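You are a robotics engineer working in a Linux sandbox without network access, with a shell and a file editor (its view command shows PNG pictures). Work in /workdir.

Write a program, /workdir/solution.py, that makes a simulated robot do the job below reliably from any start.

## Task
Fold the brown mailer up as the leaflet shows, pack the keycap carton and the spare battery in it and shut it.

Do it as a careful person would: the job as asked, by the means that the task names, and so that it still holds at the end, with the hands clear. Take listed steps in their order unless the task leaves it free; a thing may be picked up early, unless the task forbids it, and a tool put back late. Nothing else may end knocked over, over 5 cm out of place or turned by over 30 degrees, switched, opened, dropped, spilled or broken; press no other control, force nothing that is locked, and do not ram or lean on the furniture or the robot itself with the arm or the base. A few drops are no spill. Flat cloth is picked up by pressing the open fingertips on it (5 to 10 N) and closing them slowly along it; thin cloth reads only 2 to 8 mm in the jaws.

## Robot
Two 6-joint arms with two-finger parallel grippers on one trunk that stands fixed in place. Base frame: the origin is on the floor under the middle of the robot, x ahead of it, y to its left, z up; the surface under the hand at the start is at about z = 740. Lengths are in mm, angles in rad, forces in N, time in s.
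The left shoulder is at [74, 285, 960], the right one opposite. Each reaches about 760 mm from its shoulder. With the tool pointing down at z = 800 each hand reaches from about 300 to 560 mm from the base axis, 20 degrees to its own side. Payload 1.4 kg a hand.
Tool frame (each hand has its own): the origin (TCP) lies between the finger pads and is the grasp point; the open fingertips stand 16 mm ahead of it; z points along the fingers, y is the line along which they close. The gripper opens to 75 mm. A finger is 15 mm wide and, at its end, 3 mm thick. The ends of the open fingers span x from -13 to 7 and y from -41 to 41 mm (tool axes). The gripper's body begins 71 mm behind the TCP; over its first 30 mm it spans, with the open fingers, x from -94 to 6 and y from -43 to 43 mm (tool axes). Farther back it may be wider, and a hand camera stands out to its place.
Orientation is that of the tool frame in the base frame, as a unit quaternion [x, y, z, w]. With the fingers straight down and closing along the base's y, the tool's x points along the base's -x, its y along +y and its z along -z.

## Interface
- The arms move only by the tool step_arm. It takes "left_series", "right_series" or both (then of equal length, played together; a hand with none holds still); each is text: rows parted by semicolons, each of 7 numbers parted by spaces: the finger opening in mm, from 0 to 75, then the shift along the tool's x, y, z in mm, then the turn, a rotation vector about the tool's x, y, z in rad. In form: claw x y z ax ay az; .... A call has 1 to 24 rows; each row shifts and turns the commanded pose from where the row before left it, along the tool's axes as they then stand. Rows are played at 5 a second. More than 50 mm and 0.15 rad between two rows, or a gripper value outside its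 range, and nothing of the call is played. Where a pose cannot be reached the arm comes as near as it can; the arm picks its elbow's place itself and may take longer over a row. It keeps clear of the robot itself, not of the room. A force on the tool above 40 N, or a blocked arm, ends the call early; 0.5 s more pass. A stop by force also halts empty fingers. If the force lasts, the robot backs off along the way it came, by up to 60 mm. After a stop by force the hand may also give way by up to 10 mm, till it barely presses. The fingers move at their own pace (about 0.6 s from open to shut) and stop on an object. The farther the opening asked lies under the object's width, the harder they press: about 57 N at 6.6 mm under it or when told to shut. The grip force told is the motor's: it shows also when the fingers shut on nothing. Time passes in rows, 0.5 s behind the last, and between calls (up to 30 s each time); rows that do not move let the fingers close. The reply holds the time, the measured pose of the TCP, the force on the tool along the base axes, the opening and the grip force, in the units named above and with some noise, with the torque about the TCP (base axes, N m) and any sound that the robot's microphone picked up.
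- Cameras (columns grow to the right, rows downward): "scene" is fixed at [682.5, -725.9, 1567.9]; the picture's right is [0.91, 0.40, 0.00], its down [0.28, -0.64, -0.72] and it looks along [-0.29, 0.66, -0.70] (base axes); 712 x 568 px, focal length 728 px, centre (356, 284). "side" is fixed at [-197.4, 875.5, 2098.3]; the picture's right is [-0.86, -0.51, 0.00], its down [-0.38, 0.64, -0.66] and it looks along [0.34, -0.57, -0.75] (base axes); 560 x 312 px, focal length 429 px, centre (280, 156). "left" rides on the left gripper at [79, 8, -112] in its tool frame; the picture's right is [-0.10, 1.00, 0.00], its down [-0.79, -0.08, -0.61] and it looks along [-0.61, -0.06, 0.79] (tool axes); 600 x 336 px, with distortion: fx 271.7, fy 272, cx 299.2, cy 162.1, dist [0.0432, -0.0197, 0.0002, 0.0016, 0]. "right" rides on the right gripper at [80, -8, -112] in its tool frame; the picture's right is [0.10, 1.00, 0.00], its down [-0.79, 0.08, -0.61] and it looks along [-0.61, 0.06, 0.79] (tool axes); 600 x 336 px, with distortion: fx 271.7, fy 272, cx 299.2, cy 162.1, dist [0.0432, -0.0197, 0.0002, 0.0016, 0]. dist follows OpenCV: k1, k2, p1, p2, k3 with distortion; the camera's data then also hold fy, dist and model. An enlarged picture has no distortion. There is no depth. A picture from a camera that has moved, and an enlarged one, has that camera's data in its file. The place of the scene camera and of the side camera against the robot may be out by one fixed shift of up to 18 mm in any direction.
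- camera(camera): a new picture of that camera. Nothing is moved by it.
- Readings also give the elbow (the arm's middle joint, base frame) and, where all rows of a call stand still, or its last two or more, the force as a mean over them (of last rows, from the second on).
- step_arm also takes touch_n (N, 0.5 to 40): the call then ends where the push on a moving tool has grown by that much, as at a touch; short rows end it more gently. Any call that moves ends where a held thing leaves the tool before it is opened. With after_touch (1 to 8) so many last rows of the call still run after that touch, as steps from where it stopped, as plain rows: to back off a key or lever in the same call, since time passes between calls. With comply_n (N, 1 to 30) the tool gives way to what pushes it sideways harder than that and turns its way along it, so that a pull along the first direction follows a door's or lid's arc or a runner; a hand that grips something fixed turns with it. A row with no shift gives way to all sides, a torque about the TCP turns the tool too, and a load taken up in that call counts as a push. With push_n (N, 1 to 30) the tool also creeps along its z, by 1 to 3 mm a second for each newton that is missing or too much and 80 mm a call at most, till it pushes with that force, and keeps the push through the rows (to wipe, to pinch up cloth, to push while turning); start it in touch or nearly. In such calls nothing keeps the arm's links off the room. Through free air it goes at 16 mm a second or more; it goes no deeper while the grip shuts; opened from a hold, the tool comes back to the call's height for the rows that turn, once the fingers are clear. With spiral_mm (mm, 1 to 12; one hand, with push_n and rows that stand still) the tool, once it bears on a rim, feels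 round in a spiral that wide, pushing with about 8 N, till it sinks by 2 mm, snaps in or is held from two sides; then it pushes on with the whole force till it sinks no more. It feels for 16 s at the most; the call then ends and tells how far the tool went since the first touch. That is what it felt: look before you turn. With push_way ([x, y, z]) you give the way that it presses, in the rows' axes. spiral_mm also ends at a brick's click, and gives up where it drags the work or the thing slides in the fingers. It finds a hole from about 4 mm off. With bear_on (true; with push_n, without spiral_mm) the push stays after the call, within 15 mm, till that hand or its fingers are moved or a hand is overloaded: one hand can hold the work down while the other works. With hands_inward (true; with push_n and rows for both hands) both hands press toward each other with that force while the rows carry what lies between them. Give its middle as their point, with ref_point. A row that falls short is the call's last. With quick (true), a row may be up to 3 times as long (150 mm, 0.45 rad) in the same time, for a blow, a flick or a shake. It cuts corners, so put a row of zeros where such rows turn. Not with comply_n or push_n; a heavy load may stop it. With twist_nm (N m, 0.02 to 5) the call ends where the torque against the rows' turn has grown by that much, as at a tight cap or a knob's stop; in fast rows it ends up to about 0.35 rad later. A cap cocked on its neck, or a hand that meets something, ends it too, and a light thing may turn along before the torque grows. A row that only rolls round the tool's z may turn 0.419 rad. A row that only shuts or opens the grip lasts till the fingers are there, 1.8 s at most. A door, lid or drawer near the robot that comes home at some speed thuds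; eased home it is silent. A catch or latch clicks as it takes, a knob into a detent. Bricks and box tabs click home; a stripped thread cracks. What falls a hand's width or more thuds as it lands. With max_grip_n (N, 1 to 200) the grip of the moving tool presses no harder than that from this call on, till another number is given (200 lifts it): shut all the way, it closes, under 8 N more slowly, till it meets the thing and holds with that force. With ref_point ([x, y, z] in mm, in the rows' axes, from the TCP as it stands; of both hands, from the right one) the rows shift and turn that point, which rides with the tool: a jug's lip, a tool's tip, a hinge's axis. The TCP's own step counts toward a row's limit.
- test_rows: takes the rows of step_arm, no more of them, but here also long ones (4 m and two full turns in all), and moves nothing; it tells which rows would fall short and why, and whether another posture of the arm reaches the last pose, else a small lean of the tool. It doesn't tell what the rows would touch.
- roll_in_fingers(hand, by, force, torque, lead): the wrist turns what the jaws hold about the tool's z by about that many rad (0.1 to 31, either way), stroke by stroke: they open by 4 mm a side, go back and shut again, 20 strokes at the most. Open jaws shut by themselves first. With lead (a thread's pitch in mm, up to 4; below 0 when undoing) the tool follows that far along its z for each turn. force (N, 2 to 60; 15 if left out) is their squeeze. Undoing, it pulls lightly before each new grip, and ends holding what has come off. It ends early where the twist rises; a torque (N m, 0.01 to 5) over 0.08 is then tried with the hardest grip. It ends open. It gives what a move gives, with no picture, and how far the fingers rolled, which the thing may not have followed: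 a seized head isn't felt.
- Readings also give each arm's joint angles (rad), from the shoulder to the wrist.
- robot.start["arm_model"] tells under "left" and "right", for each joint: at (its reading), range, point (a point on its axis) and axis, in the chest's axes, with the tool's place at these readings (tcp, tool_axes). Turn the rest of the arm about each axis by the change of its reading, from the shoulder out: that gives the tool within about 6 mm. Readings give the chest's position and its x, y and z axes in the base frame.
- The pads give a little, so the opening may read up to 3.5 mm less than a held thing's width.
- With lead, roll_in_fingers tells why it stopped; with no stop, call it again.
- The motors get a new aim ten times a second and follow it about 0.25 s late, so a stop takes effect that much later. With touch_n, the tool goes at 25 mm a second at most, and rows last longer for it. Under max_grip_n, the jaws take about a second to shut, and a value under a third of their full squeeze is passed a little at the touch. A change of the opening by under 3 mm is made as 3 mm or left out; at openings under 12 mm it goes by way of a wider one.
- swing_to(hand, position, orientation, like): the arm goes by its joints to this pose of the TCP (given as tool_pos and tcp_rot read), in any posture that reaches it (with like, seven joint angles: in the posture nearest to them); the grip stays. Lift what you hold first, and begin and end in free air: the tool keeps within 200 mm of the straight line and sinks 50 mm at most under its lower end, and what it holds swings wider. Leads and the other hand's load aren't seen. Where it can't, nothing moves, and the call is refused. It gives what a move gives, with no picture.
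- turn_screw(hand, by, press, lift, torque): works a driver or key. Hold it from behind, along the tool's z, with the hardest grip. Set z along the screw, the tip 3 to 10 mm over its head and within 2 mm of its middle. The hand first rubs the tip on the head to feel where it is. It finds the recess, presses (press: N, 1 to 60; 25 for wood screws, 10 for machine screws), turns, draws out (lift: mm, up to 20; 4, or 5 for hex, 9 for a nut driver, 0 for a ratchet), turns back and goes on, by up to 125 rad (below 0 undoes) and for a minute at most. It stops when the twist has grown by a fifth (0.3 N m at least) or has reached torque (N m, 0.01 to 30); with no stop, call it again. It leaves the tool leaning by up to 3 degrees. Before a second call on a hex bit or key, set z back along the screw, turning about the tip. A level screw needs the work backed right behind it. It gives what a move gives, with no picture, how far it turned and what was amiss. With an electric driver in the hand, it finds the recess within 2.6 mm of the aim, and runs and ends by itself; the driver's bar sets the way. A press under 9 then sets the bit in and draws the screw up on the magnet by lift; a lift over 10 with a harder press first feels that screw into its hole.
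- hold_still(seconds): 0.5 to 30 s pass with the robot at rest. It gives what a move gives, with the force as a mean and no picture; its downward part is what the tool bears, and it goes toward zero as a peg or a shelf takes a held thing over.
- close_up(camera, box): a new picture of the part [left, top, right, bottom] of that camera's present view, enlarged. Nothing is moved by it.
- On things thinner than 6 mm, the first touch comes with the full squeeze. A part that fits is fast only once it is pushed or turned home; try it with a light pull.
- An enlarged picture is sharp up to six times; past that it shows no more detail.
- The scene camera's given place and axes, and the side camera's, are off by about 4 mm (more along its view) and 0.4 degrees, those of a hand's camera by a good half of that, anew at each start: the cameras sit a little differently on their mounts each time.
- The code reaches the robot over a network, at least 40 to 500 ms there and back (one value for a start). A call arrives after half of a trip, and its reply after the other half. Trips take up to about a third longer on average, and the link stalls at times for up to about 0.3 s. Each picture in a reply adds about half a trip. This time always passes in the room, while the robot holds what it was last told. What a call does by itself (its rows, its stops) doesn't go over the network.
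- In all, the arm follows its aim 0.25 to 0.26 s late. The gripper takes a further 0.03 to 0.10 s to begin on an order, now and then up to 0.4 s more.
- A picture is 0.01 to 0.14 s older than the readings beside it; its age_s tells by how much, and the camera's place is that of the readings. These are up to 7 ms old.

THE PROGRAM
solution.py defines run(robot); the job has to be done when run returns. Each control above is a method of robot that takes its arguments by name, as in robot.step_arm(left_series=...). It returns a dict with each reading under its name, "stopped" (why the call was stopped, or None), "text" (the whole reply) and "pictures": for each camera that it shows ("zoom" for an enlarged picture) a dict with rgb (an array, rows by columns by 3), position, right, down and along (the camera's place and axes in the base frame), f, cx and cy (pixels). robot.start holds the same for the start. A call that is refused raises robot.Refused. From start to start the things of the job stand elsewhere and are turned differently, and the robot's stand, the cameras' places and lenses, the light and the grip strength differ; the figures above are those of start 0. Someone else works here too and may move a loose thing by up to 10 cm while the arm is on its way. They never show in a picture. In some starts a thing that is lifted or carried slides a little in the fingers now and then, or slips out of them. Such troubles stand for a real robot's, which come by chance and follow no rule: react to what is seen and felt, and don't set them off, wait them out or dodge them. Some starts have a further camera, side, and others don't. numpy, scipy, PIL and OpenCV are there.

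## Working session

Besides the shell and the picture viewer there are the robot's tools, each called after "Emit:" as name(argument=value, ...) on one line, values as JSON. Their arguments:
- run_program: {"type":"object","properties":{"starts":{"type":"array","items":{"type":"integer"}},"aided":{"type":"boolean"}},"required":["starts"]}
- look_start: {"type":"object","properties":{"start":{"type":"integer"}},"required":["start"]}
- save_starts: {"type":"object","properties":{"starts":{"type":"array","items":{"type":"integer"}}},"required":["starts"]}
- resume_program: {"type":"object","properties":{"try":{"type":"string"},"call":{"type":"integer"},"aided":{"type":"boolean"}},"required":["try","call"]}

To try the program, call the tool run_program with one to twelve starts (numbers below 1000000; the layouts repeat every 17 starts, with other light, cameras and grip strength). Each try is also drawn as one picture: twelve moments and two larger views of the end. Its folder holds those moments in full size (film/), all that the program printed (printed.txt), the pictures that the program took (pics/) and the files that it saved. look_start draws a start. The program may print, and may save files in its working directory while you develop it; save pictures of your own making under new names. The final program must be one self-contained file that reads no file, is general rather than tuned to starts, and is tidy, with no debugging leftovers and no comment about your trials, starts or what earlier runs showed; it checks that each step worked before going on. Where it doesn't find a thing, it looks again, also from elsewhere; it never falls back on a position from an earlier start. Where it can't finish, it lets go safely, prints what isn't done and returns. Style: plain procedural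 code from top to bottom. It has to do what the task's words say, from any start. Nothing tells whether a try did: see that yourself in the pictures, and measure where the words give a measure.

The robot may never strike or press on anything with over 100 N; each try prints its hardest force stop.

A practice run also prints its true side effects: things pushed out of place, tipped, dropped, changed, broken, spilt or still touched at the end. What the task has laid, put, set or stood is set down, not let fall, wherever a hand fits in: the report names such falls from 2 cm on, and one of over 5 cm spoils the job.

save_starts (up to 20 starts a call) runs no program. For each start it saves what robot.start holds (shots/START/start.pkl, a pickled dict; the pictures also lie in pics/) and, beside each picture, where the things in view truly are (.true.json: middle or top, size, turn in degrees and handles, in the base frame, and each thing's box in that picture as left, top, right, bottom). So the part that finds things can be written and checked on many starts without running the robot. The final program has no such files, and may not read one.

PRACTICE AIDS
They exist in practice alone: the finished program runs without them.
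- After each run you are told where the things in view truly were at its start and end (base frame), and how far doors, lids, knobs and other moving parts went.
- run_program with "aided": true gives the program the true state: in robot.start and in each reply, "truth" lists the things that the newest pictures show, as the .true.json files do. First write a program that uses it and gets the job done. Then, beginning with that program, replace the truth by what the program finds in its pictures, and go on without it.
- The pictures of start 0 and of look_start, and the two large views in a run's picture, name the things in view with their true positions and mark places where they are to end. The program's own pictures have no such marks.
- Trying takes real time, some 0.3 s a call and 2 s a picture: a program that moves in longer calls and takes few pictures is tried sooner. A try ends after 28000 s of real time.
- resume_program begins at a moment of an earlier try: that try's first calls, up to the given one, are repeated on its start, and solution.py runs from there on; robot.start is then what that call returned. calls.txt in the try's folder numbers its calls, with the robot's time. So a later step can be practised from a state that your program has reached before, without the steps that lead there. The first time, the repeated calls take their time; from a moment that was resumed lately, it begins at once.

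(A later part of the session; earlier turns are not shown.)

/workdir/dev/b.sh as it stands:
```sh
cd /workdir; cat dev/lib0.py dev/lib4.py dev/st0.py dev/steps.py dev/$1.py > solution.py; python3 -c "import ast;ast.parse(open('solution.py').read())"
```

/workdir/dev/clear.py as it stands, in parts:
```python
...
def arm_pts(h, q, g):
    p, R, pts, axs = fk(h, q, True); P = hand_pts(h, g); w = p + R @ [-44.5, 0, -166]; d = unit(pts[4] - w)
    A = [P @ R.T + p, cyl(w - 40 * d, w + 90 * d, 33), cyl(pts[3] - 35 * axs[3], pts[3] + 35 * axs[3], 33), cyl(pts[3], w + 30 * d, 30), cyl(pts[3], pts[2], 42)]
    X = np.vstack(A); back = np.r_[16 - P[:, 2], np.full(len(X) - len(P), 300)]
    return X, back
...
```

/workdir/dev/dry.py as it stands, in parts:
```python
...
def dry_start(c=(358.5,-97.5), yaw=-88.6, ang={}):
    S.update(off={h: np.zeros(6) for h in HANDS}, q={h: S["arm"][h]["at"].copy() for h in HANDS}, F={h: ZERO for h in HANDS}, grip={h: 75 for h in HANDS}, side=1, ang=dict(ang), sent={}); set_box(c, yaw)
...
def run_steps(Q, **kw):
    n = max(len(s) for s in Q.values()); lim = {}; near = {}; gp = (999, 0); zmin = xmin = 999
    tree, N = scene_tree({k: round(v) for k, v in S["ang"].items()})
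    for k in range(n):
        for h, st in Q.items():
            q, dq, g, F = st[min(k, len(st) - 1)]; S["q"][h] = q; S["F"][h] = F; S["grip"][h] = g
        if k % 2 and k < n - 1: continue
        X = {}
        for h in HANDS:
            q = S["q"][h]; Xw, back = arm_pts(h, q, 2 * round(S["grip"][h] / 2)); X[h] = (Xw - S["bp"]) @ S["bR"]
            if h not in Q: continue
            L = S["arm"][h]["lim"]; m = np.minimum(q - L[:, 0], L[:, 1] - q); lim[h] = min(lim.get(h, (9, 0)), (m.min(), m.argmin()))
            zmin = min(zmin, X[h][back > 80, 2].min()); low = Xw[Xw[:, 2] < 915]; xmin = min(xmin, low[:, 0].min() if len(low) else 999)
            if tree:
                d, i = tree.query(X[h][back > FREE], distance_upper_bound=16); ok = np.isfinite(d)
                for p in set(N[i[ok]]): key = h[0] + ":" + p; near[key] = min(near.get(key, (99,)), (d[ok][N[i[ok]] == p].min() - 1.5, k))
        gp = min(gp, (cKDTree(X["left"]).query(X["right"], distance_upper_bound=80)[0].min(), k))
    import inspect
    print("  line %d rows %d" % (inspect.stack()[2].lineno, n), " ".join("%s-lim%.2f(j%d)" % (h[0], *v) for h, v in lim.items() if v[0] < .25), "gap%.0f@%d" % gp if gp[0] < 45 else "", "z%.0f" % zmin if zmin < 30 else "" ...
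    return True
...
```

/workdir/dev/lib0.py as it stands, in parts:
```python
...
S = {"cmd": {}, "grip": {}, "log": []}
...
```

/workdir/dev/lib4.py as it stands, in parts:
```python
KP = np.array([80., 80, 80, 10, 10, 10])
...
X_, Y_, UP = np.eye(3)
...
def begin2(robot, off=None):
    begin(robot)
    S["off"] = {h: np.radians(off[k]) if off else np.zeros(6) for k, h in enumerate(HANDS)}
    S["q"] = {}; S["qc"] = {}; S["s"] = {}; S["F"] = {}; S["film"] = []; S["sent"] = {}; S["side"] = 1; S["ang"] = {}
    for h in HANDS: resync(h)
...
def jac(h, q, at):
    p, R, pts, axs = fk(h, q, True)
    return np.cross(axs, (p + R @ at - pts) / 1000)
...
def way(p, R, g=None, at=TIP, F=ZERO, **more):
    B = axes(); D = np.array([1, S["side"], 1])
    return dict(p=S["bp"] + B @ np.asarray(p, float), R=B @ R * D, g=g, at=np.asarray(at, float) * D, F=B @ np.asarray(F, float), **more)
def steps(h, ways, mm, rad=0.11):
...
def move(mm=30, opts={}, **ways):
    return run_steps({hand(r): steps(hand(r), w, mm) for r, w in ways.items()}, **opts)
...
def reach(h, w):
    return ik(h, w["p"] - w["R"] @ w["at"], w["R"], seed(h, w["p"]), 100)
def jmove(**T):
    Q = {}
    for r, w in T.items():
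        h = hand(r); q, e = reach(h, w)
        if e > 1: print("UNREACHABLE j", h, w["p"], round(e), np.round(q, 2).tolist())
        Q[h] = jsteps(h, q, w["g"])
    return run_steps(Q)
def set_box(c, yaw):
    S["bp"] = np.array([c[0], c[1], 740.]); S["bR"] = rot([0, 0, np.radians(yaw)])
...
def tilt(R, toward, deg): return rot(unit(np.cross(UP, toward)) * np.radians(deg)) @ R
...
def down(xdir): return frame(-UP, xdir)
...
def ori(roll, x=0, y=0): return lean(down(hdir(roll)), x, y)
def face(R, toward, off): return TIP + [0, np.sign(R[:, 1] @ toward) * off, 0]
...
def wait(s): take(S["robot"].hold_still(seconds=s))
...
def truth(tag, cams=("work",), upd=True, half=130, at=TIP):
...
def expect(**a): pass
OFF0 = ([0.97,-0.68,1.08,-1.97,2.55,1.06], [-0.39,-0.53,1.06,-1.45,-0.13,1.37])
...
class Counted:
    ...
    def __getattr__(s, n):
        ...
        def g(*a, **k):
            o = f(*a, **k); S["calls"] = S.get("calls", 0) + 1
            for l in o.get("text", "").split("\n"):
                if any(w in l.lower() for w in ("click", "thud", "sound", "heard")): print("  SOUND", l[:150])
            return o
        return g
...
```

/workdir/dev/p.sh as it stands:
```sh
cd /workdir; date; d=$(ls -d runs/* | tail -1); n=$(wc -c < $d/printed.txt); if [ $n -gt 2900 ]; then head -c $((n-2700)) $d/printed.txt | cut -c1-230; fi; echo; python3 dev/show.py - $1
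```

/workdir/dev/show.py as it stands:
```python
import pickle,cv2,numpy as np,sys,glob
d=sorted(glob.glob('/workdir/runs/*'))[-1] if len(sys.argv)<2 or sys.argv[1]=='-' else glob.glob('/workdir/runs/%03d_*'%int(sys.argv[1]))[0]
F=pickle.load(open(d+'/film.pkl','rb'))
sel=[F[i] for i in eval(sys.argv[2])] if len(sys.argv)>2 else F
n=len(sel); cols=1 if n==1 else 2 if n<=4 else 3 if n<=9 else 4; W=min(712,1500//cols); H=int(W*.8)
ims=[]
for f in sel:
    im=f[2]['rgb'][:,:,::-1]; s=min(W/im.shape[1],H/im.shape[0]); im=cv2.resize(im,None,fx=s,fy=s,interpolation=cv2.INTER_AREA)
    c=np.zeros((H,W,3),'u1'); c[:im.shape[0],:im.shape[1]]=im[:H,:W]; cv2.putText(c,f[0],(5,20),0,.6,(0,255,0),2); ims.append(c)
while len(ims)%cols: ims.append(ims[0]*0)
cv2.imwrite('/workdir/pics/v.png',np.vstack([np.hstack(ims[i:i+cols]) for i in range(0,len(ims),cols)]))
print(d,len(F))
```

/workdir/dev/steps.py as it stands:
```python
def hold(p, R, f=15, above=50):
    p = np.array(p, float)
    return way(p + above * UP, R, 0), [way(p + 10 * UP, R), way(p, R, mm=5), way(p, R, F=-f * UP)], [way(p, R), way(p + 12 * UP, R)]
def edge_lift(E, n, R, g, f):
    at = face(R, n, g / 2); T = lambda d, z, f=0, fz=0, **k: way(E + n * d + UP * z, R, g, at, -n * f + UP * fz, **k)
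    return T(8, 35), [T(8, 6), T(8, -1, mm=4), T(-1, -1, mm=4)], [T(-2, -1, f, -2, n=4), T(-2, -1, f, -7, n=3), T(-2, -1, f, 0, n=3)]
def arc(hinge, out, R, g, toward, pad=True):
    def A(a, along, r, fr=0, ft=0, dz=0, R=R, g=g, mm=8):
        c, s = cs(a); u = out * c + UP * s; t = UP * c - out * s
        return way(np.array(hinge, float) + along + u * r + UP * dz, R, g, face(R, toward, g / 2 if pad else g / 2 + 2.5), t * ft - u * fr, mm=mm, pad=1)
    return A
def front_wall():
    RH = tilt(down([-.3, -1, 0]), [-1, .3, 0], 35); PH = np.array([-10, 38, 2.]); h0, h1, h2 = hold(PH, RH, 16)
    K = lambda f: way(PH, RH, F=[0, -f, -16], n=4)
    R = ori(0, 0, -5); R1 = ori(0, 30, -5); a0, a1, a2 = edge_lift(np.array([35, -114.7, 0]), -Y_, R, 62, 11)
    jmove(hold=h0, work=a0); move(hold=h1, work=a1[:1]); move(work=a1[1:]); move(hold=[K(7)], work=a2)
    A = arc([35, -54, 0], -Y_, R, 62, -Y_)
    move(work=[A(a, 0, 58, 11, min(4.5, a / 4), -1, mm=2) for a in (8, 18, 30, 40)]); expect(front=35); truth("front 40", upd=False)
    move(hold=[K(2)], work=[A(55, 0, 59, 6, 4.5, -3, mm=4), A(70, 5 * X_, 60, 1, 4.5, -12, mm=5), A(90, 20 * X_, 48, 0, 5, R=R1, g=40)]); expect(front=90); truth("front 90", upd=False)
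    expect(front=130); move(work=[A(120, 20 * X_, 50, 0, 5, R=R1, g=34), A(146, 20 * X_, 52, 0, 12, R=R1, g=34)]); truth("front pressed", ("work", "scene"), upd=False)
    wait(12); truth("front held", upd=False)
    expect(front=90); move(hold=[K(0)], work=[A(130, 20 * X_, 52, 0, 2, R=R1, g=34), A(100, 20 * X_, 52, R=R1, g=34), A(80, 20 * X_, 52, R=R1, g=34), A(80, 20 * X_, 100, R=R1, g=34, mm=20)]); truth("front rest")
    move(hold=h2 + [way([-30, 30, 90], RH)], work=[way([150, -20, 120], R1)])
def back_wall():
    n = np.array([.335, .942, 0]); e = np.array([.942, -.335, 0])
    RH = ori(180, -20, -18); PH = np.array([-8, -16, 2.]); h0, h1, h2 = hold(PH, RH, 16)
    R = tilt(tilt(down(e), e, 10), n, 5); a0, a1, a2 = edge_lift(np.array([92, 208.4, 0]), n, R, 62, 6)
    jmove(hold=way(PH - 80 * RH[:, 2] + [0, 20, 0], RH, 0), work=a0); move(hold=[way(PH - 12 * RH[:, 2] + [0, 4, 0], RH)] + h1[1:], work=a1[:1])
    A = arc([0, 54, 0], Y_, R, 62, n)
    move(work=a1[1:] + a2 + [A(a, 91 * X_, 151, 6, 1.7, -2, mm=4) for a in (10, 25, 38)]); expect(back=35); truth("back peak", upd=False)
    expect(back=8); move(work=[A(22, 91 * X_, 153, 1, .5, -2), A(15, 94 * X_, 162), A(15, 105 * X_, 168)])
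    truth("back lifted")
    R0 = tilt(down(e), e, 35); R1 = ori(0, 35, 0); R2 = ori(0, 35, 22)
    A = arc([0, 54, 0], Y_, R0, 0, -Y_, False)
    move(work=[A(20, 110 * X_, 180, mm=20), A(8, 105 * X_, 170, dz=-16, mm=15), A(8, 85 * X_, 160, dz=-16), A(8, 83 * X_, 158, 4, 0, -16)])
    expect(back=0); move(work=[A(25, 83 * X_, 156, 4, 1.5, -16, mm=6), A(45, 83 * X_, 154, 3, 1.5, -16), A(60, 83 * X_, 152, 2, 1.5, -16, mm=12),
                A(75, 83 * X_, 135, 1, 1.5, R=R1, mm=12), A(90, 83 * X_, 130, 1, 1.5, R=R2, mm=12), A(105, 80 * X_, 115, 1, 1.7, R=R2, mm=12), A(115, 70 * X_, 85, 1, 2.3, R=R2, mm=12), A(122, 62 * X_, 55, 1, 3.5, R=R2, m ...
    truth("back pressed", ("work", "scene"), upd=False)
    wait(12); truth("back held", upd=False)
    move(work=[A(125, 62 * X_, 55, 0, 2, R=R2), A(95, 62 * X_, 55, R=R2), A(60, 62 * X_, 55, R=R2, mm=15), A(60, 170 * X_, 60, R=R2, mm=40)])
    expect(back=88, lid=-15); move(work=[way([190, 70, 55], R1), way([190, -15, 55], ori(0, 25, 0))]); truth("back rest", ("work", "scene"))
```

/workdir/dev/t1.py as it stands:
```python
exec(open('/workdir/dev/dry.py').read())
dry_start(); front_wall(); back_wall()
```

```bash
cd /workdir; python3 - <<'E'
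s=open('dev/steps.py').read()
i=s.index('def front_wall'); 
s=s[:i]+'''def front_wall():
    RH = tilt(down([-.3, -1, 0]), [-1, .3, 0], 35); PH = np.array([-10, 38, 2.]); h0, h1, h2 = hold(PH, RH, 16)
    K = lambda f: way(PH, RH, F=[0, -f, -16], n=4)
    R = ori(0, 0, -5); R1 = ori(0, 30, -5); a0, a1, a2 = edge_lift(np.array([30, -114.7, 0]), -Y_, R, 62, 11)
    jmove(hold=h0, work=a0); move(hold=h1, work=a1[:1]); move(work=a1[1:]); move(hold=[K(9)], work=a2)
    A = arc([30, -54, 0], -Y_, R, 62, -Y_)
    move(work=[A(a, 0, 58, 11, min(4.5, a / 4), -1, mm=2) for a in (8, 18, 30, 40)]); expect(front=35); truth("front 40", upd=False)
    expect(front=15); move(hold=[K(0)], work=[A(30, 0, 60, 3, 2), A(15, 0, 62), A(12, 0, 72)]); truth("front lifted")
    move(work=[A(3, 10 * X_, 70), A(3, 10 * X_, 59, mm=4)])
    move(hold=[K(4)], work=[A(15, 10 * X_, 58, 6, 1, -12), A(35, 10 * X_, 59, 6, 4, -12, mm=4), A(55, 10 * X_, 60, 4, 4.5, -12, mm=5)]); expect(front=55); truth("front 55", upd=False)
    move(hold=[K(3)], work=[A(70, 15 * X_, 60, 1, 4.5, -15, mm=5), A(90, 25 * X_, 46, 0, 5, R=R1, g=40)]); expect(front=90); truth("front 90", upd=False)
    expect(front=130); move(work=[A(120, 25 * X_, 50, 0, 5, R=R1, g=34), A(144, 25 * X_, 52, 0, 10, R=R1, g=34)]); truth("front pressed", ("work", "scene"), upd=False)
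    wait(12); truth("front held", upd=False)
    expect(front=90); move(hold=[K(0)], work=[A(130, 25 * X_, 52, 0, 2, R=R1, g=34), A(100, 25 * X_, 52, R=R1, g=34), A(80, 25 * X_, 52, R=R1, g=34), A(80, 25 * X_, 100, R=R1, g=34, mm=20)]); truth("front rest")
    move(hold=h2 + [way([-30, 30, 90], RH)], work=[way([150, -20, 120], R1)])
def back_wall():
    n = np.array([.335, .942, 0]); e = np.array([.942, -.335, 0])
    RH = ori(180, -20, -26); R_in = ori(180, -20, -5); PH = np.array([-8, -16, 2.]); h0, h1, h2 = hold(PH, RH, 16)
    K = lambda f: way(PH, RH, F=f * n - 16 * UP, n=4)
    R = tilt(tilt(down(e), e, 10), n, 5); a0, a1, a2 = edge_lift(np.array([92, 208.4, 0]), n, R, 62, 8)
    jmove(hold=way(PH + [-25, 5, 80], R_in, 0), work=a0); move(hold=[way(PH + [0, 3, 10], R_in), way(PH + [0, 0, 8], RH)] + h1[1:], work=a1[:1])
    A = arc([0, 54, 0], Y_, R, 62, n); move(work=a1[1:]); move(hold=[K(5)], work=a2)
    move(work=[A(a, 91 * X_, 151, 7.5, 1.7, -2, mm=4, fx=-2.7) for a in (10, 22)]); expect(back=22); truth("back 22", upd=False)
    move(work=[A(35, 91 * X_, 151, 7.5, 1.7, -2, mm=4, fx=-2.7)]); expect(back=35); truth("back peak", upd=False)
    expect(back=8); move(hold=[K(0)], work=[A(22, 91 * X_, 153, 1, .5, -2), A(15, 94 * X_, 162), A(15, 105 * X_, 168)])
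    truth("back lifted")
    R0 = tilt(down(e), e, 35); R1 = ori(0, 35, 0); R2 = ori(0, 35, 22)
    A = arc([0, 54, 0], Y_, R0, 0, -Y_, False)
    move(work=[A(20, 110 * X_, 180, mm=20), A(8, 105 * X_, 170, dz=-16, mm=15), A(8, 85 * X_, 160, dz=-16), A(8, 83 * X_, 158, 4, 0, -16)])
    expect(back=0); move(work=[A(25, 83 * X_, 156, 4, 1.5, -16, mm=6), A(45, 83 * X_, 154, 3, 1.5, -16), A(60, 83 * X_, 152, 2, 1.5, -16, mm=12),
                A(75, 83 * X_, 135, 1, 1.5, R=R1, mm=12), A(90, 83 * X_, 130, 1, 1.5, R=R2, mm=12), A(105, 80 * X_, 115, 1, 1.7, R=R2, mm=12), A(115, 70 * X_, 85, 1, 2.3, R=R2, mm=12), A(122, 62 * X_, 55, 1, 3.5, R=R2, mm=12), A(142, 62 * X_, 55, 0, 10, R=R2)])
    truth("back pressed", ("work",), upd=False)
    wait(12); truth("back held", upd=False)
    move(work=[A(125, 62 * X_, 55, 0, 2, R=R2), A(95, 62 * X_, 55, R=R2), A(60, 62 * X_, 55, R=R2, mm=15), A(60, 170 * X_, 60, R=R2, mm=40)])
    expect(back=88, lid=-15); move(work=[way([190, 70, 55], R1), way([190, -15, 55], ori(0, 25, 0))]); truth("back rest", ("work", "scene"))
    move(hold=h2[:1] + [way(PH + [0, 3, 8], RH), way([-30, -5, 10], ori(180, -25, -10))]); truth("walls", ("work", "scene"))
'''
s=s.replace("R=R, g=g, mm=8):","R=R, g=g, mm=8, fx=0):").replace("t * ft - u * fr, mm","t * ft - u * fr + X_ * fx, mm")
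open('dev/steps.py','w').write(s)
E
python3 dev/t1.py | grep -v '^\[' | awk 'NF>4'; sh dev/b.sh e18
```

```text
  line 16 rows 16  gap37@15   
  line 16 rows 8  gap31@0   
  line 16 rows 5  gap36@4   
  line 16 rows 10  gap36@4   
  line 18 rows 24  gap34@8   
  line 19 rows 7  gap34@4   
  line 20 rows 5  gap42@0   
  line 21 rows 13  gap44@4   
  line 22 rows 9  gap39@2   
  line 23 rows 7     r:front 7@6
  line 32 rows 13  gap43@0   l:front -1@6
  line 33 rows 10     l:front -1@0
  line 36 rows 10 r-lim0.25(j3)    l:front -1@0
  line 40 rows 13     r:wingR 6@12
  line 41 rows 39 r-lim0.09(j3) gap36@38   
  line 45 rows 13 r-lim0.08(j3) gap41@0   
  line 46 rows 7 r-lim0.24(j3)    
  line 47 rows 8     l:front -1@0
```

Emit:
run_program(starts=[0], aided=true)

```text
start 0: the program ran to its end; ended at 100 s after 44 calls; force stops 1, the hardest at 40 N; side effects: none; picture: runs/033_start0/film.png
truly, at the start (base frame, mm): brown mailer middle [357.0, -96.0, 741.0], turned -88.0 degrees; keycap carton middle [335.0, -398.0, 748.0], turned -5.0 degrees; brown mailer inside top [361.0, -96.0, 743.0], turned -88.0 degrees; spare battery middle [322.0, 237.0, 749.0], turned -27.0 degrees; brown mailer left front ear middle [271.0, 10.0, 741.0], turned to -0.0 degrees (shut 90.0, open 0.0); brown mailer left outer wall middle [354.0, 23.0, 741.0], turned to -0.0 degrees (shut 90.0, open 0.0); brown mailer left wall top middle [353.0, 56.0, 741.0], turned to 0.0 degrees (shut 90.0, open 0.0); brown mailer left inner wall middle [352.0, 90.0, 741.0], turned to 0.0 degrees (shut 90.0, open 0.0); brown mailer front wall middle [273.0, -99.0, 741.0], turned to 0.0 degrees (shut 90.0, open 0.0); brown mailer left back ear middle [437.0, 15.0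, 741.0], turned to 0.0 degrees (shut 90.0, open 0.0); brown mailer back wall middle [442.0, -94.0, 741.0], turned to -0.0 degrees (shut 90.0, open 0.0); brown mailer right front ear middle [277.0, -207.0, 741.0], turned to -0.0 degrees (shut 90.0, open 0.0); brown mailer left lid wing middle [522.0, 8.0, 741.0], turned to 0.0 degrees (shut 90.0, open 0.0); brown mailer right outer wall middle [360.0, -215.0, 741.0], turned to -0.0 degrees (shut 90.0, open 0.0); brown mailer lid middle [524.0, -92.0, 741.0], turned to -0.0 degrees (shut 90.0, open 0.0); brown mailer right back ear middle [443.0, -203.0, 741.0], turned to 0.0 degrees (shut 90.0, open 0.0)
truly, at the end (base frame, mm): brown mailer middle [370.0, -99.0, 741.0], turned -91.0 degrees; keycap carton middle [335.0, -398.0, 748.0], turned -5.0 degrees; brown mailer inside top [374.0, -99.0, 743.0], turned -91.0 degrees; spare battery middle [322.0, 237.0, 749.0], turned -27.0 degrees; brown mailer right inner wall middle [365.0, -285.0, 742.0], turned to -0.0 degrees (shut 90.0, open 0.0); brown mailer tuck flap middle [440.0, -101.0, 894.0], turned to -54.5 degrees (shut 90.0, open 0.0); brown mailer lid middle [451.0, -101.0, 823.0], turned to 82.0 degrees (shut 90.0, open 0.0); brown mailer right wall top middle [366.0, -252.0, 742.0], turned to -0.0 degrees (shut 90.0, open 0.0); brown mailer right outer wall middle [367.0, -218.0, 742.0], turned to 0.0 degrees (shut 90.0, open 0.0); brown mailer back wall middle [449.0, -101.0, 759.0], turned to 34.3 degrees (shut 90.0, open 0.0); brown mailer right lid wing middle [445.0, -200.0, 822.0], turned to 8.7 degrees (shut 90.0, open 0.0); brown mailer left lid wing middle [454.0, -2.0, 823.0], turned to -1.3 degrees (shut 90.0, open 0.0); brown mailer right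 front ear middle [284.0, -206.0, 742.0], turned to 0.1 degrees (shut 90.0, open 0.0); brown mailer right back ear middle [445.0, -210.0, 757.0], turned to -1.4 degrees (shut 90.0, open 0.0); brown mailer front wall middle [286.0, -97.0, 742.0], turned to 0.3 degrees (shut 90.0, open 0.0); brown mailer left back ear middle [450.0, 7.0, 758.0], turned to 0.0 degrees (shut 90.0, open 0.0)
truly, parts that move: brown mailer left front ear turns from 90 (shut) to 0 (open) degrees: -0 at the start, -0 to -0 on the way, 0 at the end; brown mailer left outer wall turns from 90 (shut) to 0 (open) degrees: -0 at the start, -0 to 0.2 on the way, 0.1 at the end; brown mailer left wall top turns from 90 (shut) to 0 (open) degrees: 0 at the start, 0 to 0 on the way, -0 at the end; brown mailer left inner wall turns from 90 (shut) to 0 (open) degrees: 0 at the start, 0 to 0 on the way, -0 at the end; brown mailer front wall turns from 90 (shut) to 0 (open) degrees: 0 at the start, -0.1 to 11.2 on the way, 0.3 at the end; brown mailer left back ear turns from 90 (shut) to 0 (open) degrees: 0 at the start, 0 to 0 on the way, 0 at the end; brown mailer back wall turns from 90 (shut) to 0 (open) degrees: -0 at the start, -0 to 63.4 on the way, 34.3 at the end; brown mailer right front ear turns from 90 (shut) to 0 (open) degrees: -0 at the start, -0 to 0.1 on the way, 0.1 at the end
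[front 40 t=16 #6] box [1 0 1] +0 front=11 | H -13 31 -1 (-0 -9 -14) W 33 -77 16 (-0.3 7.8 10.7)
[front lifted t=18 #8] box [1 0 0] +0  | H -14 39 1 (1 -1 -16) W 25 -83 8 (0.2 -5.0 4.1)
[front 55 t=23 #11] box [0 0 0] +0  | H -14 33 0 (-0 -4 -15) W 25 -21 36 (1.0 -3.9 4.0)
[front 90 t=26 #13] box [0 0 0] +0  | H -13 36 1 (0 -3 -15) W 49 4 49 (7.5 -10.0 20.7)
[front pressed t=28 #16] box [0 0 0] +0  | H -13 36 1 (0 -3 -15) W 64 36 19 (4.7 -8.2 17.2)
[front held t=41 #18] box [0 0 0] +0  | H -13 36 1 (0 -3 -15) W 64 38 18 (4.6 -8.1 17.1)
[front rest t=44 #20] box [0 0 0] +0  | H -14 39 1 (0 -1 -16) W 53 -62 86 (7.2 -6.0 21.1)
[back 22 t=61 #27] box [0 0 0] +0 back=9 lid=10 wingR=7 | H -9 -14 6 (2 5 -17) W 80 168 45 (-1.9 -12.4 7.0)
[back peak t=64 #29] box [0 0 0] +0 lid=50 wingR=13 | H -9 -14 6 (2 5 -17) W 80 141 74 (-2.0 -10.9 5.7)
[back lifted t=67 #31] box [0 0 0] +0 lid=19 | H -10 -18 4 (1 1 -18) W 99 182 36 (-0.1 -4.3 8.2)
[back pressed t=79 #35] box [0 0 0] +0 back=62 lid=127 bearR=-9 wingR=26 tuck=-98 | H -11 -17 4 (1 1 -19) W 85 4 36 (-4.7 -7.0 -10.1)
[back held t=92 #37] box [-1  0  0] -1 back=63 lid=132 bearR=-6 wingR=19 tuck=-102 | H -11 -17 4 (1 1 -19) W 86 4 31 (-4.3 -6.6 -7.6)
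STOP stopped in row 12 (left hand): the force on the tool passed its limit at 40 N (the readings are from after the stop); the commanded pose is now the measured one []
[back rest t=98 #41] box [-2  8  0] -4 back=45 wingL=-2 lid=135 bearR=-1 wingR=8 tuck=-64 | H -6 -21 9 (1 1 -21) W 191 -5 51 (0.9 -1.5 5.6)
[walls t=100 #44] box [4 5 0] +1 back=34 wingL=-1 lid=82 bearR=-1 wingR=9 tuck=-54 | H 13 26 101 (7 4 -22) W 187 -14 50 (1.0 -1.5 6.5)
```

```bash
cd /workdir; sh dev/p.sh "[5,-1]"
```

```text
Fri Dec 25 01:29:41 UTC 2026

/workdir/runs/033_start0 17
```

View /workdir/runs/033_start0/film.png

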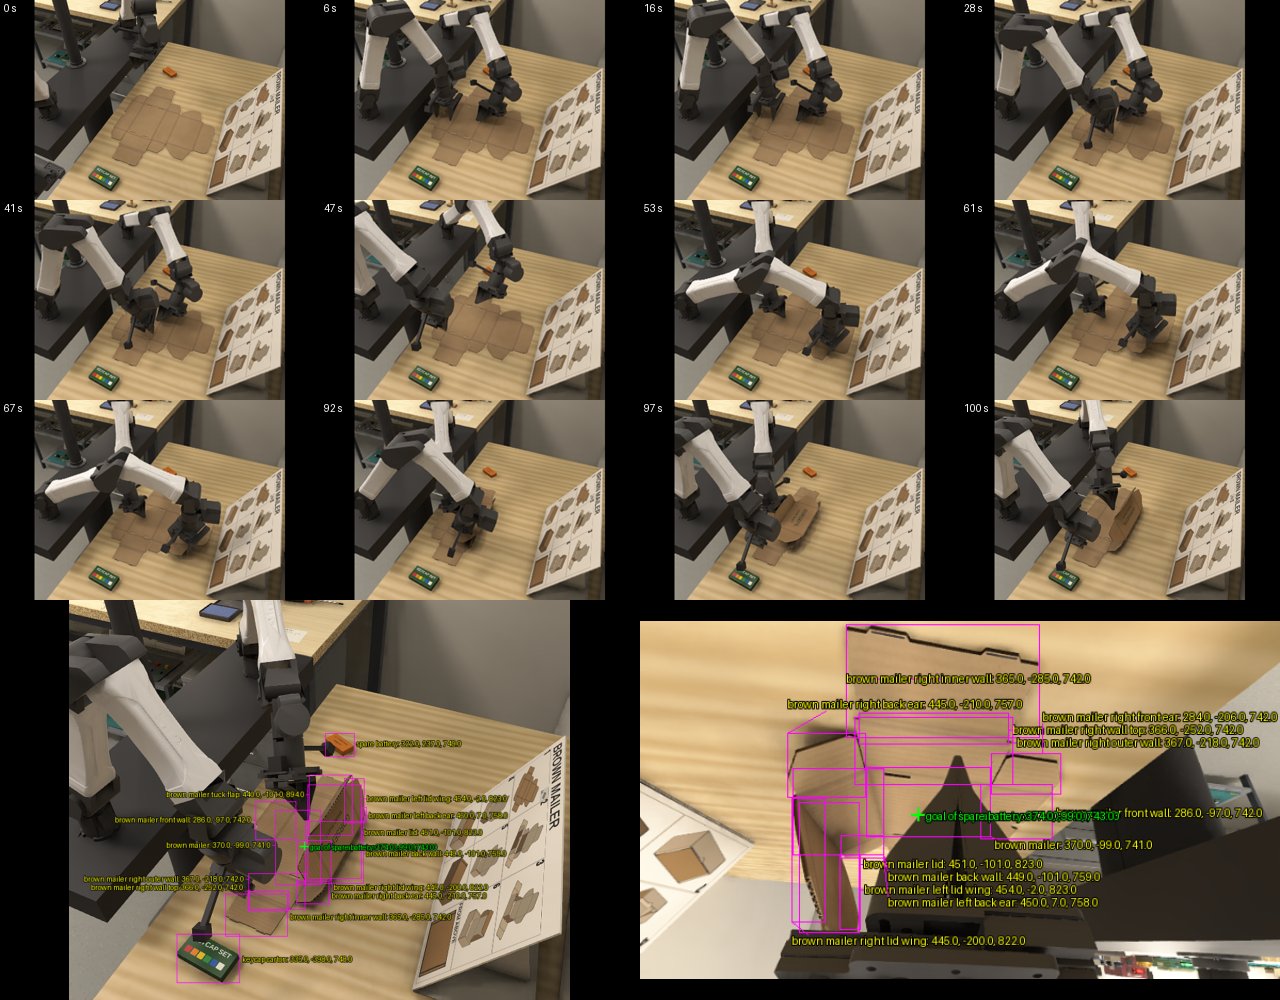

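```bash
cd /workdir; cut -c1-150 runs/033_start0/calls.txt | head -14
```

```text
1 3.8 s step_arm
2 6.1 s step_arm
3 7.7 s step_arm
4 10.4 s step_arm
5 15.8 s step_arm
6 15.9 s camera
7 18.0 s step_arm
8 18.1 s camera
9 19.8 s step_arm
10 23.1 s step_arm
11 23.2 s camera
12 25.7 s step_arm
13 25.8 s camera
14 27.9 s step_arm
```

```bash
cd /workdir; python3 - <<'E'
s=open('dev/lib4.py').read()
s=s.replace('''                if any(w in l.lower() for w in ("click", "thud", "sound", "heard")): print("  SOUND", l[:150])
''','''                if n == "step_arm" and l.split(":")[0] not in o and not l.startswith("played all"): print("  #%d TEXT" % S["calls"], l[:260])
''')
open('dev/lib4.py','w').write(s)
s=open('dev/steps.py').read()
E
cat > dev/e19.py <<'E'
class Stop(Exception): pass
def run(robot):
    begin2(Counted(robot), OFF0); set_box([358.5, -97.5], -88.6)
    global truth
    def truth(*a, **k): print(S["r"]["text"]); raise Stop
    try: front_wall()
    except Stop: pass
E
sh dev/b.sh e19
```

```text
(no output)
```

Emit:
run_program(starts=[0])

```text
start 0: the program ran to its end; ended at 16 s after 5 calls; force stops 0; side effects: spares box is still touched; spares box front is still touched; picture: runs/034_start0/film.png
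truly, at the start (base frame, mm): brown mailer middle [357.0, -96.0, 741.0], turned -88.0 degrees; keycap carton middle [335.0, -398.0, 748.0], turned -5.0 degrees; brown mailer inside top [361.0, -96.0, 743.0], turned -88.0 degrees; spare battery middle [322.0, 237.0, 749.0], turned -27.0 degrees; brown mailer left front ear middle [271.0, 10.0, 741.0], turned to -0.0 degrees (shut 90.0, open 0.0); brown mailer left outer wall middle [354.0, 23.0, 741.0], turned to -0.0 degrees (shut 90.0, open 0.0); brown mailer left wall top middle [353.0, 56.0, 741.0], turned to 0.0 degrees (shut 90.0, open 0.0); brown mailer left inner wall middle [352.0, 90.0, 741.0], turned to 0.0 degrees (shut 90.0, open 0.0); brown mailer front wall middle [273.0, -99.0, 741.0], turned to 0.0 degrees (shut 90.0, open 0.0); brown mailer left back ear middle [437.0, 15.0, 741.0], turned to 0.0 degrees (shut 90.0, open 0.0); brown mailer back wall middle [442.0, -94.0, 741.0], turned to -0.0 degrees (shut 90.0, open 0.0); brown mailer right front ear middle [277.0, -207.0, 741.0], turned to -0.0 degrees (shut 90.0, open 0.0); brown mailer left lid wing middle [522.0, 8.0, 741.0], turned to 0.0 degrees (shut 90.0, open 0.0); brown mailer right outer wall middle [360.0, -215.0, 741.0], turned to -0.0 degrees (shut 90.0, open 0.0); brown mailer lid middle [524.0, -92.0, 741.0], turned to -0.0 degrees (shut 90.0, open 0.0); brown mailer right back ear middle [443.0, -203.0, 741.0], turned to 0.0 degrees (shut 90.0, open 0.0)
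truly, at the end (base frame, mm): brown mailer middle [358.0, -97.0, 742.0], turned -88.0 degrees; keycap carton middle [335.0, -398.0, 748.0], turned -5.0 degrees; brown mailer inside top [362.0, -97.0, 743.0], turned -88.0 degrees; spare battery middle [322.0, 237.0, 749.0], turned -27.0 degrees; brown mailer front wall middle [274.0, -100.0, 748.0], turned to 11.1 degrees (shut 90.0, open 0.0); brown mailer back wall middle [442.0, -94.0, 741.0], turned to 0.3 degrees (shut 90.0, open 0.0); brown mailer right front ear middle [279.0, -208.0, 748.0], turned to 0.0 degrees (shut 90.0, open 0.0); brown mailer left back ear middle [437.0, 15.0, 741.0], turned to 0.0 degrees (shut 90.0, open 0.0); brown mailer left outer wall middle [353.0, 22.0, 742.0], turned to 0.0 degrees (shut 90.0, open 0.0); brown mailer right outer wall middle [362.0, -216.0, 742.0], turned to 0.0 degrees (shut 90.0, open 0.0); brown mailer lid middle [525.0, -91.0, 742.0], turned to -0.0 degrees (shut 90.0, open 0.0); brown mailer right back ear middle [445.0, -202.0, 741.0], turned to 0.0 degrees (shut 90.0, open 0.0); brown mailer left wall top middle [352.0, 56.0, 742.0], turned to -0.0 degrees (shut 90.0, open 0.0); brown mailer left front ear middle [271.0, 9.0, 748.0], turned to 0.0 degrees (shut 90.0, open 0.0); brown mailer right wall top middle [363.0, -250.0, 742.0], turned to -0.0 degrees (shut 90.0, open 0.0); brown mailer left lid wing middle [522.0, 9.0, 742.0], turned to 0.0 degrees (shut 90.0, open 0.0)
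truly, parts that move: brown mailer left front ear turns from 90 (shut) to 0 (open) degrees: -0 at the start, -0 to -0 on the way, 0 at the end; brown mailer left outer wall turns from 90 (shut) to 0 (open) degrees: -0 at the start, -0 to -0 on the way, 0 at the end; brown mailer left wall top turns from 90 (shut) to 0 (open) degrees: 0 at the start, 0 to 0 on the way, -0 at the end; brown mailer left inner wall turns from 90 (shut) to 0 (open) degrees: 0 at the start, 0 to 0 on the way, 0 at the end; brown mailer front wall turns from 90 (shut) to 0 (open) degrees: 0 at the start, 0 to 11.1 on the way, 11.1 at the end; brown mailer left back ear turns from 90 (shut) to 0 (open) degrees: 0 at the start, 0 to 0 on the way, 0 at the end; brown mailer back wall turns from 90 (shut) to 0 (open) degrees: -0 at the start, -0 to 0.3 on the way, 0.3 at the end; brown mailer right front ear turns from 90 (shut) to 0 (open) degrees: -0 at the start, -0 to -0 on the way, 0 at the end
t: 15.8
left_tool_pos: [391.1, -70.7, 755.4]
left_tcp_rot: [0.124, 0.942, -0.304, -0.069]
left_contact_force: [8.9, 1.1, 18.0]
left_wrist_torque: [-0.04, -0.23, 0.07]
left_grip_width: 0.0
left_gripper_force: 43.3
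left_joint angles: [0.62, 1.14, 0.0, 1.126, 0.688, 0.963, 0.417]
left_elbow: [272.0, 149.2, 1069.9]
right_tool_pos: [281.1, -130.3, 772.9]
right_tcp_rot: [0.727, -0.685, 0.036, -0.024]
right_contact_force: [-12.6, -1.3, -4.0]
right_wrist_torque: [0.13, 0.18, -0.02]
right_grip_width: 63.0
right_gripper_force: 5.4
right_joint angles: [0.813, 0.419, 0.0, 2.241, 0.433, 1.642, -0.819]
right_elbow: [148.0, -207.1, 1201.0]
right joints allow a turn about the tool's z of: [0.0, -1.047]
chest position: [-0.1, -0.0, 960.1]
chest axes: [[1.0, 0.0, 0.0003], [0.0, 1.0, 0.0], [-0.0003, 0.0, 1.0]]
```

```bash
cd /workdir; python3 - <<'E'
s=open('dev/dry.py').read()
s=s.replace('''S["q"][h] = q; S["F"][h] = F; S["grip"][h] = g
''','''S["q"][h] = q; S["F"][h] = F; S["grip"][h] = g; S["sent"][h] = q + dq
''')
s=s.replace('''X[h] = (Xw - S["bp"]) @ S["bR"]
''','''X[h] = (Xw - S["bp"]) @ S["bR"]; C[h] = arm_pts(h, S["sent"].get(h, q), 2 * round(S["grip"][h] / 2))[0]
''').replace("        X = {}\n","        X = {}; C = {}\n")
s=s.replace('''m = np.minimum(q - L[:, 0], L[:, 1] - q)''','''qs = S["sent"][h]; m = np.minimum(qs - L[:, 0], L[:, 1] - qs)''')
s=s.replace('''low = Xw[Xw[:, 2] < 915]''','''low = C[h][C[h][:, 2] < 915]''')
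s=s.replace('''    import inspect''','''        cg = min(cg, (cKDTree(C["left"]).query(C["right"], distance_upper_bound=80)[0].min(), k))
    import inspect''').replace("gp = (999, 0);","gp = cg = (999, 0);").replace('''"z%.0f" % zmin''','''"CMD%.0f@%d" % cg if cg[0] < 45 else "", "z%.0f" % zmin''')
open('dev/dry.py','w').write(s)
E
cat > dev/t2.py <<'E'
exec(open('/workdir/dev/dry.py').read())
dry_start()
def sent(h,w,g):
    q,e=reach(h,w); return arm_pts(h,q+jac(h,q,w['at'])@w['F']/KP,g)[0], arm_pts(h,q,g)[0], e
RH0=tilt(down([-.3, -1, 0]), [-1, .3, 0], 35)
def test(tag,PH,RH,fh,X,R,f=11):
    a=sent('left',way(PH,RH,F=[0,-fh,-16]),0); o=[]
    for ang in (0,20,40):
        b=sent('right',arc([X,-54,0],-Y_,R,62,-Y_)(ang,0,58,f,min(4.5,ang/4)),62)
        o.append('%.0f/%.0f'%(cKDTree(a[0]).query(b[0])[0].min(),cKDTree(a[1]).query(b[1])[0].min()))
    print(tag,PH,fh,X,o,'e%.0f %.0f'%(a[2],b[2]))
test('031',[-10,35,2],RH0,6,42,ori(0,0,-4),10)
test('032',[-10,38,2],RH0,7,35,ori(0,0,-5))
test('033',[-10,38,2],RH0,9,30,ori(0,0,-5))
for lx in (0,15,30):
  for nm,RH in (('RH0',RH0),('180/-35',ori(180,-35,0)),('180/-35/10',ori(180,-35,10)),('225/-35/10',ori(225,-35,10)),('270/-35/10',ori(270,-35,10)),('300/-30/10',ori(300,-30,10))):
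    test('lx%d %s'%(lx,nm),[-10,42,2],RH,7,35,ori(0,lx,-5))
E
python3 dev/t2.py
```

```text
031 [-10, 35, 2] 6 42 ['25/47', '23/46', '16/50'] e0 0
032 [-10, 38, 2] 7 35 ['19/40', '16/39', '9/44'] e0 0
033 [-10, 38, 2] 9 30 ['12/35', '9/34', '2/39'] e0 0
lx0 RH0 [-10, 42, 2] 7 35 ['21/41', '19/40', '12/44'] e0 0
lx0 180/-35 [-10, 42, 2] 7 35 ['1/22', '1/15', '1/8'] e0 0
lx0 180/-35/10 [-10, 42, 2] 7 35 ['2/41', '0/36', '1/25'] e0 0
lx0 225/-35/10 [-10, 42, 2] 7 35 ['7/55', '4/51', '3/45'] e0 0
lx0 270/-35/10 [-10, 42, 2] 7 35 ['29/25', '23/19', '22/24'] e0 0
lx0 300/-30/10 [-10, 42, 2] 7 35 ['3/5', '1/14', '6/5'] e0 0
lx15 RH0 [-10, 42, 2] 7 35 ['39/65', '38/69', '40/67'] e0 0
lx15 180/-35 [-10, 42, 2] 7 35 ['4/32', '4/29', '9/18'] e0 0
lx15 180/-35/10 [-10, 42, 2] 7 35 ['3/41', '5/44', '2/35'] e0 0
lx15 225/-35/10 [-10, 42, 2] 7 35 ['24/57', '22/58', '24/58'] e0 0
lx15 270/-35/10 [-10, 42, 2] 7 35 ['49/45', '49/47', '52/55'] e0 0
lx15 300/-30/10 [-10, 42, 2] 7 35 ['10/17', '19/14', '30/4'] e0 0
lx30 RH0 [-10, 42, 2] 7 35 ['65/79', '70/81', '73/78'] e0 0
lx30 180/-35 [-10, 42, 2] 7 35 ['20/33', '22/29', '31/19'] e0 0
lx30 180/-35/10 [-10, 42, 2] 7 35 ['21/49', '29/45', '37/36'] e0 0
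lx30 225/-35/10 [-10, 42, 2] 7 35 ['32/70', '46/74', '55/74'] e0 0
lx30 270/-35/10 [-10, 42, 2] 7 35 ['68/75', '76/79', '86/85'] e0 0
lx30 300/-30/10 [-10, 42, 2] 7 35 ['37/38', '47/32', '57/29'] e0 0
```

```bash
cd /workdir; python3 - <<'E'
s=open('dev/steps.py').read()
s=s.replace("at = face(R, n, g / 2); T","at = face(R, n, g / 2) + [6, 0, 0]; T").replace("face(R, toward, g / 2 if pad else g / 2 + 2.5),","face(R, toward, g / 2) + [6, 0, 0] if pad else face(R, toward, g / 2 + 2.5),")
s=s.replace("R = ori(0, 0, -5); R1 = ori(0, 30, -5); a0, a1, a2 = edge_lift(np.array([30,","R = ori(0, 18, -6); R1 = ori(0, 30, -5); a0, a1, a2 = edge_lift(np.array([35,").replace("A = arc([30, -54","A = arc([35, -54").replace("K(9)","K(8)")
s=s.replace("n, R, 62, 8)","n, R, 62, 5)").replace("hold=[K(5)]","hold=[K(2)]").replace("151, 7.5, 1.7, -2, mm=4, fx=-2.7","151, 4.8, 1.7, -1, mm=4, fx=-1.7").replace("A(a, 91 * X_","A(a, 95 * X_").replace("A(35, 91 * X_","A(35, 95 * X_").replace("A(22, 91 * X_","A(22, 95 * X_").replace("A(15, 94 * X_, 162), A(15, 105 * X_, 168)","A(15, 98 * X_, 160), A(15, 108 * X_, 165)").replace("np.array([92, 208.4, 0])","np.array([96, 207, 0])").replace(", 151, 4.8",", 150, 4.8")
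open('dev/steps.py','w').write(s)
E
python3 dev/t1.py | grep -v '^\[' | awk 'NF>4'; sh dev/b.sh e18
```

```text
  line 16 rows 10   CMD38@9   
  line 18 rows 24   CMD37@8   
  line 19 rows 7     x199 
  line 20 rows 5     x200 
  line 23 rows 7      r:front 10@6
  line 32 rows 13  gap42@0 CMD42@0   l:front -1@6
  line 33 rows 10      l:front -1@0
  line 34 rows 15 r-lim0.22(j3)     
  line 35 rows 9 r-lim0.21(j3)     
  line 36 rows 10 r-lim0.23(j3)     l:front -1@0
  line 40 rows 13      r:wingR 6@12
  line 41 rows 39 r-lim0.06(j3) gap36@38 CMD35@38   
  line 45 rows 13 r-lim0.08(j3) gap41@0 CMD44@0   
  line 46 rows 7 r-lim0.24(j3)     
  line 47 rows 8      l:front -1@0
```

Emit:
run_program(starts=[0], aided=true)

```text
start 0: the program ran to its end; ended at 110 s after 45 calls; force stops 0; side effects: spares box is still touched; picture: runs/035_start0/film.png
truly, at the start (base frame, mm): brown mailer middle [357.0, -96.0, 741.0], turned -88.0 degrees; keycap carton middle [335.0, -398.0, 748.0], turned -5.0 degrees; brown mailer inside top [361.0, -96.0, 743.0], turned -88.0 degrees; spare battery middle [322.0, 237.0, 749.0], turned -27.0 degrees; brown mailer left front ear middle [271.0, 10.0, 741.0], turned to -0.0 degrees (shut 90.0, open 0.0); brown mailer left outer wall middle [354.0, 23.0, 741.0], turned to -0.0 degrees (shut 90.0, open 0.0); brown mailer left wall top middle [353.0, 56.0, 741.0], turned to 0.0 degrees (shut 90.0, open 0.0); brown mailer left inner wall middle [352.0, 90.0, 741.0], turned to 0.0 degrees (shut 90.0, open 0.0); brown mailer front wall middle [273.0, -99.0, 741.0], turned to 0.0 degrees (shut 90.0, open 0.0); brown mailer left back ear middle [437.0, 15.0, 741.0], turned to 0.0 degrees (shut 90.0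, open 0.0); brown mailer back wall middle [442.0, -94.0, 741.0], turned to -0.0 degrees (shut 90.0, open 0.0); brown mailer right front ear middle [277.0, -207.0, 741.0], turned to -0.0 degrees (shut 90.0, open 0.0); brown mailer left lid wing middle [522.0, 8.0, 741.0], turned to 0.0 degrees (shut 90.0, open 0.0); brown mailer right outer wall middle [360.0, -215.0, 741.0], turned to -0.0 degrees (shut 90.0, open 0.0); brown mailer lid middle [524.0, -92.0, 741.0], turned to -0.0 degrees (shut 90.0, open 0.0); brown mailer right back ear middle [443.0, -203.0, 741.0], turned to 0.0 degrees (shut 90.0, open 0.0)
truly, at the end (base frame, mm): brown mailer middle [382.0, -91.0, 741.0], turned -85.0 degrees; keycap carton middle [335.0, -398.0, 748.0], turned -5.0 degrees; brown mailer inside top [386.0, -90.0, 743.0], turned -85.0 degrees; spare battery middle [322.0, 237.0, 749.0], turned -27.0 degrees; brown mailer right inner wall middle [400.0, -276.0, 742.0], turned to -0.0 degrees (shut 90.0, open 0.0); brown mailer front wall middle [298.0, -99.0, 742.0], turned to 0.4 degrees (shut 90.0, open 0.0); brown mailer left outer wall middle [371.0, 28.0, 742.0], turned to 0.1 degrees (shut 90.0, open 0.0); brown mailer right wall top middle [397.0, -243.0, 742.0], turned to -0.1 degrees (shut 90.0, open 0.0); brown mailer left front ear middle [289.0, 10.0, 742.0], turned to -0.0 degrees (shut 90.0, open 0.0); brown mailer back wall middle [466.0, -83.0, 742.0], turned to 0.0 degrees (shut 90.0, open 0.0); brown mailer right outer wall middle [393.0, -209.0, 742.0], turned to 0.0 degrees (shut 90.0, open 0.0); brown mailer left wall top middle [368.0, 61.0, 742.0], turned to -0.0 degrees (shut 90.0, open 0.0); brown mailer left back ear middle [454.0, 25.0, 742.0],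 turned to 0.0 degrees (shut 90.0, open 0.0); brown mailer right front ear middle [310.0, -207.0, 742.0], turned to 0.0 degrees (shut 90.0, open 0.0); brown mailer right back ear middle [475.0, -191.0, 742.0], turned to 0.2 degrees (shut 90.0, open 0.0); brown mailer left inner wall middle [364.0, 95.0, 742.0], turned to -0.0 degrees (shut 90.0, open 0.0)
truly, parts that move: brown mailer left front ear turns from 90 (shut) to 0 (open) degrees: -0 at the start, -0 to -0 on the way, -0 at the end; brown mailer left outer wall turns from 90 (shut) to 0 (open) degrees: -0 at the start, -0 to 0.2 on the way, 0.1 at the end; brown mailer left wall top turns from 90 (shut) to 0 (open) degrees: 0 at the start, 0 to 0 on the way, -0 at the end; brown mailer left inner wall turns from 90 (shut) to 0 (open) degrees: 0 at the start, 0 to 0 on the way, -0 at the end; brown mailer front wall turns from 90 (shut) to 0 (open) degrees: 0 at the start, 0 to 0.5 on the way, 0.4 at the end; brown mailer left back ear turns from 90 (shut) to 0 (open) degrees: 0 at the start, 0 to 0 on the way, 0 at the end; brown mailer back wall turns from 90 (shut) to 0 (open) degrees: -0 at the start, -0 to -0 on the way, 0 at the end; brown mailer right front ear turns from 90 (shut) to 0 (open) degrees: -0 at the start, -0 to -0 on the way, 0 at the end
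ommanded pose is now the measured one []
[front 40 t=17 #7] box [-3 26  0] +4  | H -10 41 5 (1 -10 -17) W 10 24 84 (-0.0 -1.4 -1.4)
[front lifted t=19 #9] box [-3 26  0] +4  | H -9 15 0 (-0 -1 -15) W 25 -113 22 (-0.2 -2.2 1.8)
[front 55 t=25 #12] box [0 0 0] +0  | H -11 16 1 (-2 -3 -14) W 30 2 69 (-0.3 -0.6 -2.1)
[front 90 t=27 #14] box [0 0 0] +0  | H -10 17 1 (-2 -1 -14) W 52 18 75 (-0.3 -1.0 -1.0)
[front pressed t=29 #17] box [0 0 0] +0  | H -10 17 1 (-2 -2 -14) W 63 51 43 (-0.4 -0.7 -2.0)
[front held t=42 #19] box [0 0 0] +0  | H -10 17 1 (-2 -2 -14) W 64 52 44 (-0.5 -0.6 -2.3)
[front rest t=46 #21] box [0 0 0] +0  | H -10 19 1 (-2 1 -14) W 53 -48 108 (0.3 -1.2 0.4)
UNREACHABLE j right [ 607.4 -171.6  775. ] 26 [0.27, 1.24, 0.61, 1.27, 1.38, -1.04]
UNREACHABLE right [ 98.7 214.5   6. ] 27 [0.27, 1.58, 0.03, 1.51, 1.38, -1.04]
UNREACHABLE right [ 98.7 214.5  -1. ] 27 [0.27, 1.59, 0.03, 1.5, 1.38, -1.04]
UNREACHABLE right [ 95.7 206.1  -1. ] 19 [0.28, 1.59, 0.03, 1.5, 1.38, -1.04]
UNREACHABLE right [ 95.3 205.1  -1. ] 15 [0.28, 1.34, 0.55, 1.23, 1.38, -1.03]
UNREACHABLE right [ 95.3 205.1  -1. ] 13 [0.28, 1.62, 0.03, 1.51, 1.38, -1.03]
UNREACHABLE right [ 95.3 205.1  -1. ] 13 [0.28, 1.62, 0.03, 1.51, 1.38, -1.03]
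UNREACHABLE right [ 95.  201.7  25. ] 18 [0.28, 1.45, 0.22, 1.46, 1.38, -1.03]
UNREACHABLE right [ 95.  193.1  55.2] 10 [0.28, 1.58, 0.03, 1.54, 1.38, -1.03]
[back 22 t=66 #28] box [ 1 -2  0] +0  | H -15 -18 5 (2 3 -20) W 61 160 10 (1.4 -5.8 3.0)
UNREACHABLE right [ 95.  176.9  85. ] 8 [0.29, 1.31, 0.25, 1.54, 1.38, -1.02]
[back peak t=71 #30] box [ 1 -2  0] +0  | H -15 -18 5 (2 3 -20) W 57 163 92 (0.5 -2.6 -1.4)
UNREACHABLE right [ 95.  195.9  55.3] 10 [0.28, 1.18, 0.66, 1.28, 1.38, -1.03]
UNREACHABLE right [ 98.  208.5  41.4] 16 [0.27, 1.27, 0.53, 1.31, 1.38, -1.04]
UNREACHABLE right [108.  213.4  42.7] 19 [0.25, 1.26, 0.53, 1.3, 1.38, -1.06]
[back lifted t=75 #32] box [ 1 -2  0] +0  | H -17 -19 3 (2 2 -21) W 97 174 51 (-0.4 -0.5 -2.4)
UNREACHABLE right [ 83.  54. 130.] 29 [0.16, 0.93, 0.92, 1.54, 0.97, -1.62]
[back pressed t=88 #36] box [0 0 0] +0  | H -17 -18 4 (2 2 -21) W 72 -24 23 (-0.2 -1.4 -0.7)
[back held t=101 #38] box [0 0 0] +0  | H -17 -18 4 (2 1 -21) W 72 -25 22 (-0.1 -1.3 -0.2)
UNREACHABLE right [170.  84.  52.] 68 [-0.02, 1.28, 0.56, 1.54, 1.04, -1.81]
[back rest t=107 #42] box [0 0 0] +0  | H -17 -18 4 (2 2 -21) W 190 -8 63 (-0.3 -1.0 -3.2)
[walls t=109 #45] box [-2  1  0] -1  | H -28 -10 9 (1 0 -0) W 192 -7 62 (-0.2 -1.0 -2.5)
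```

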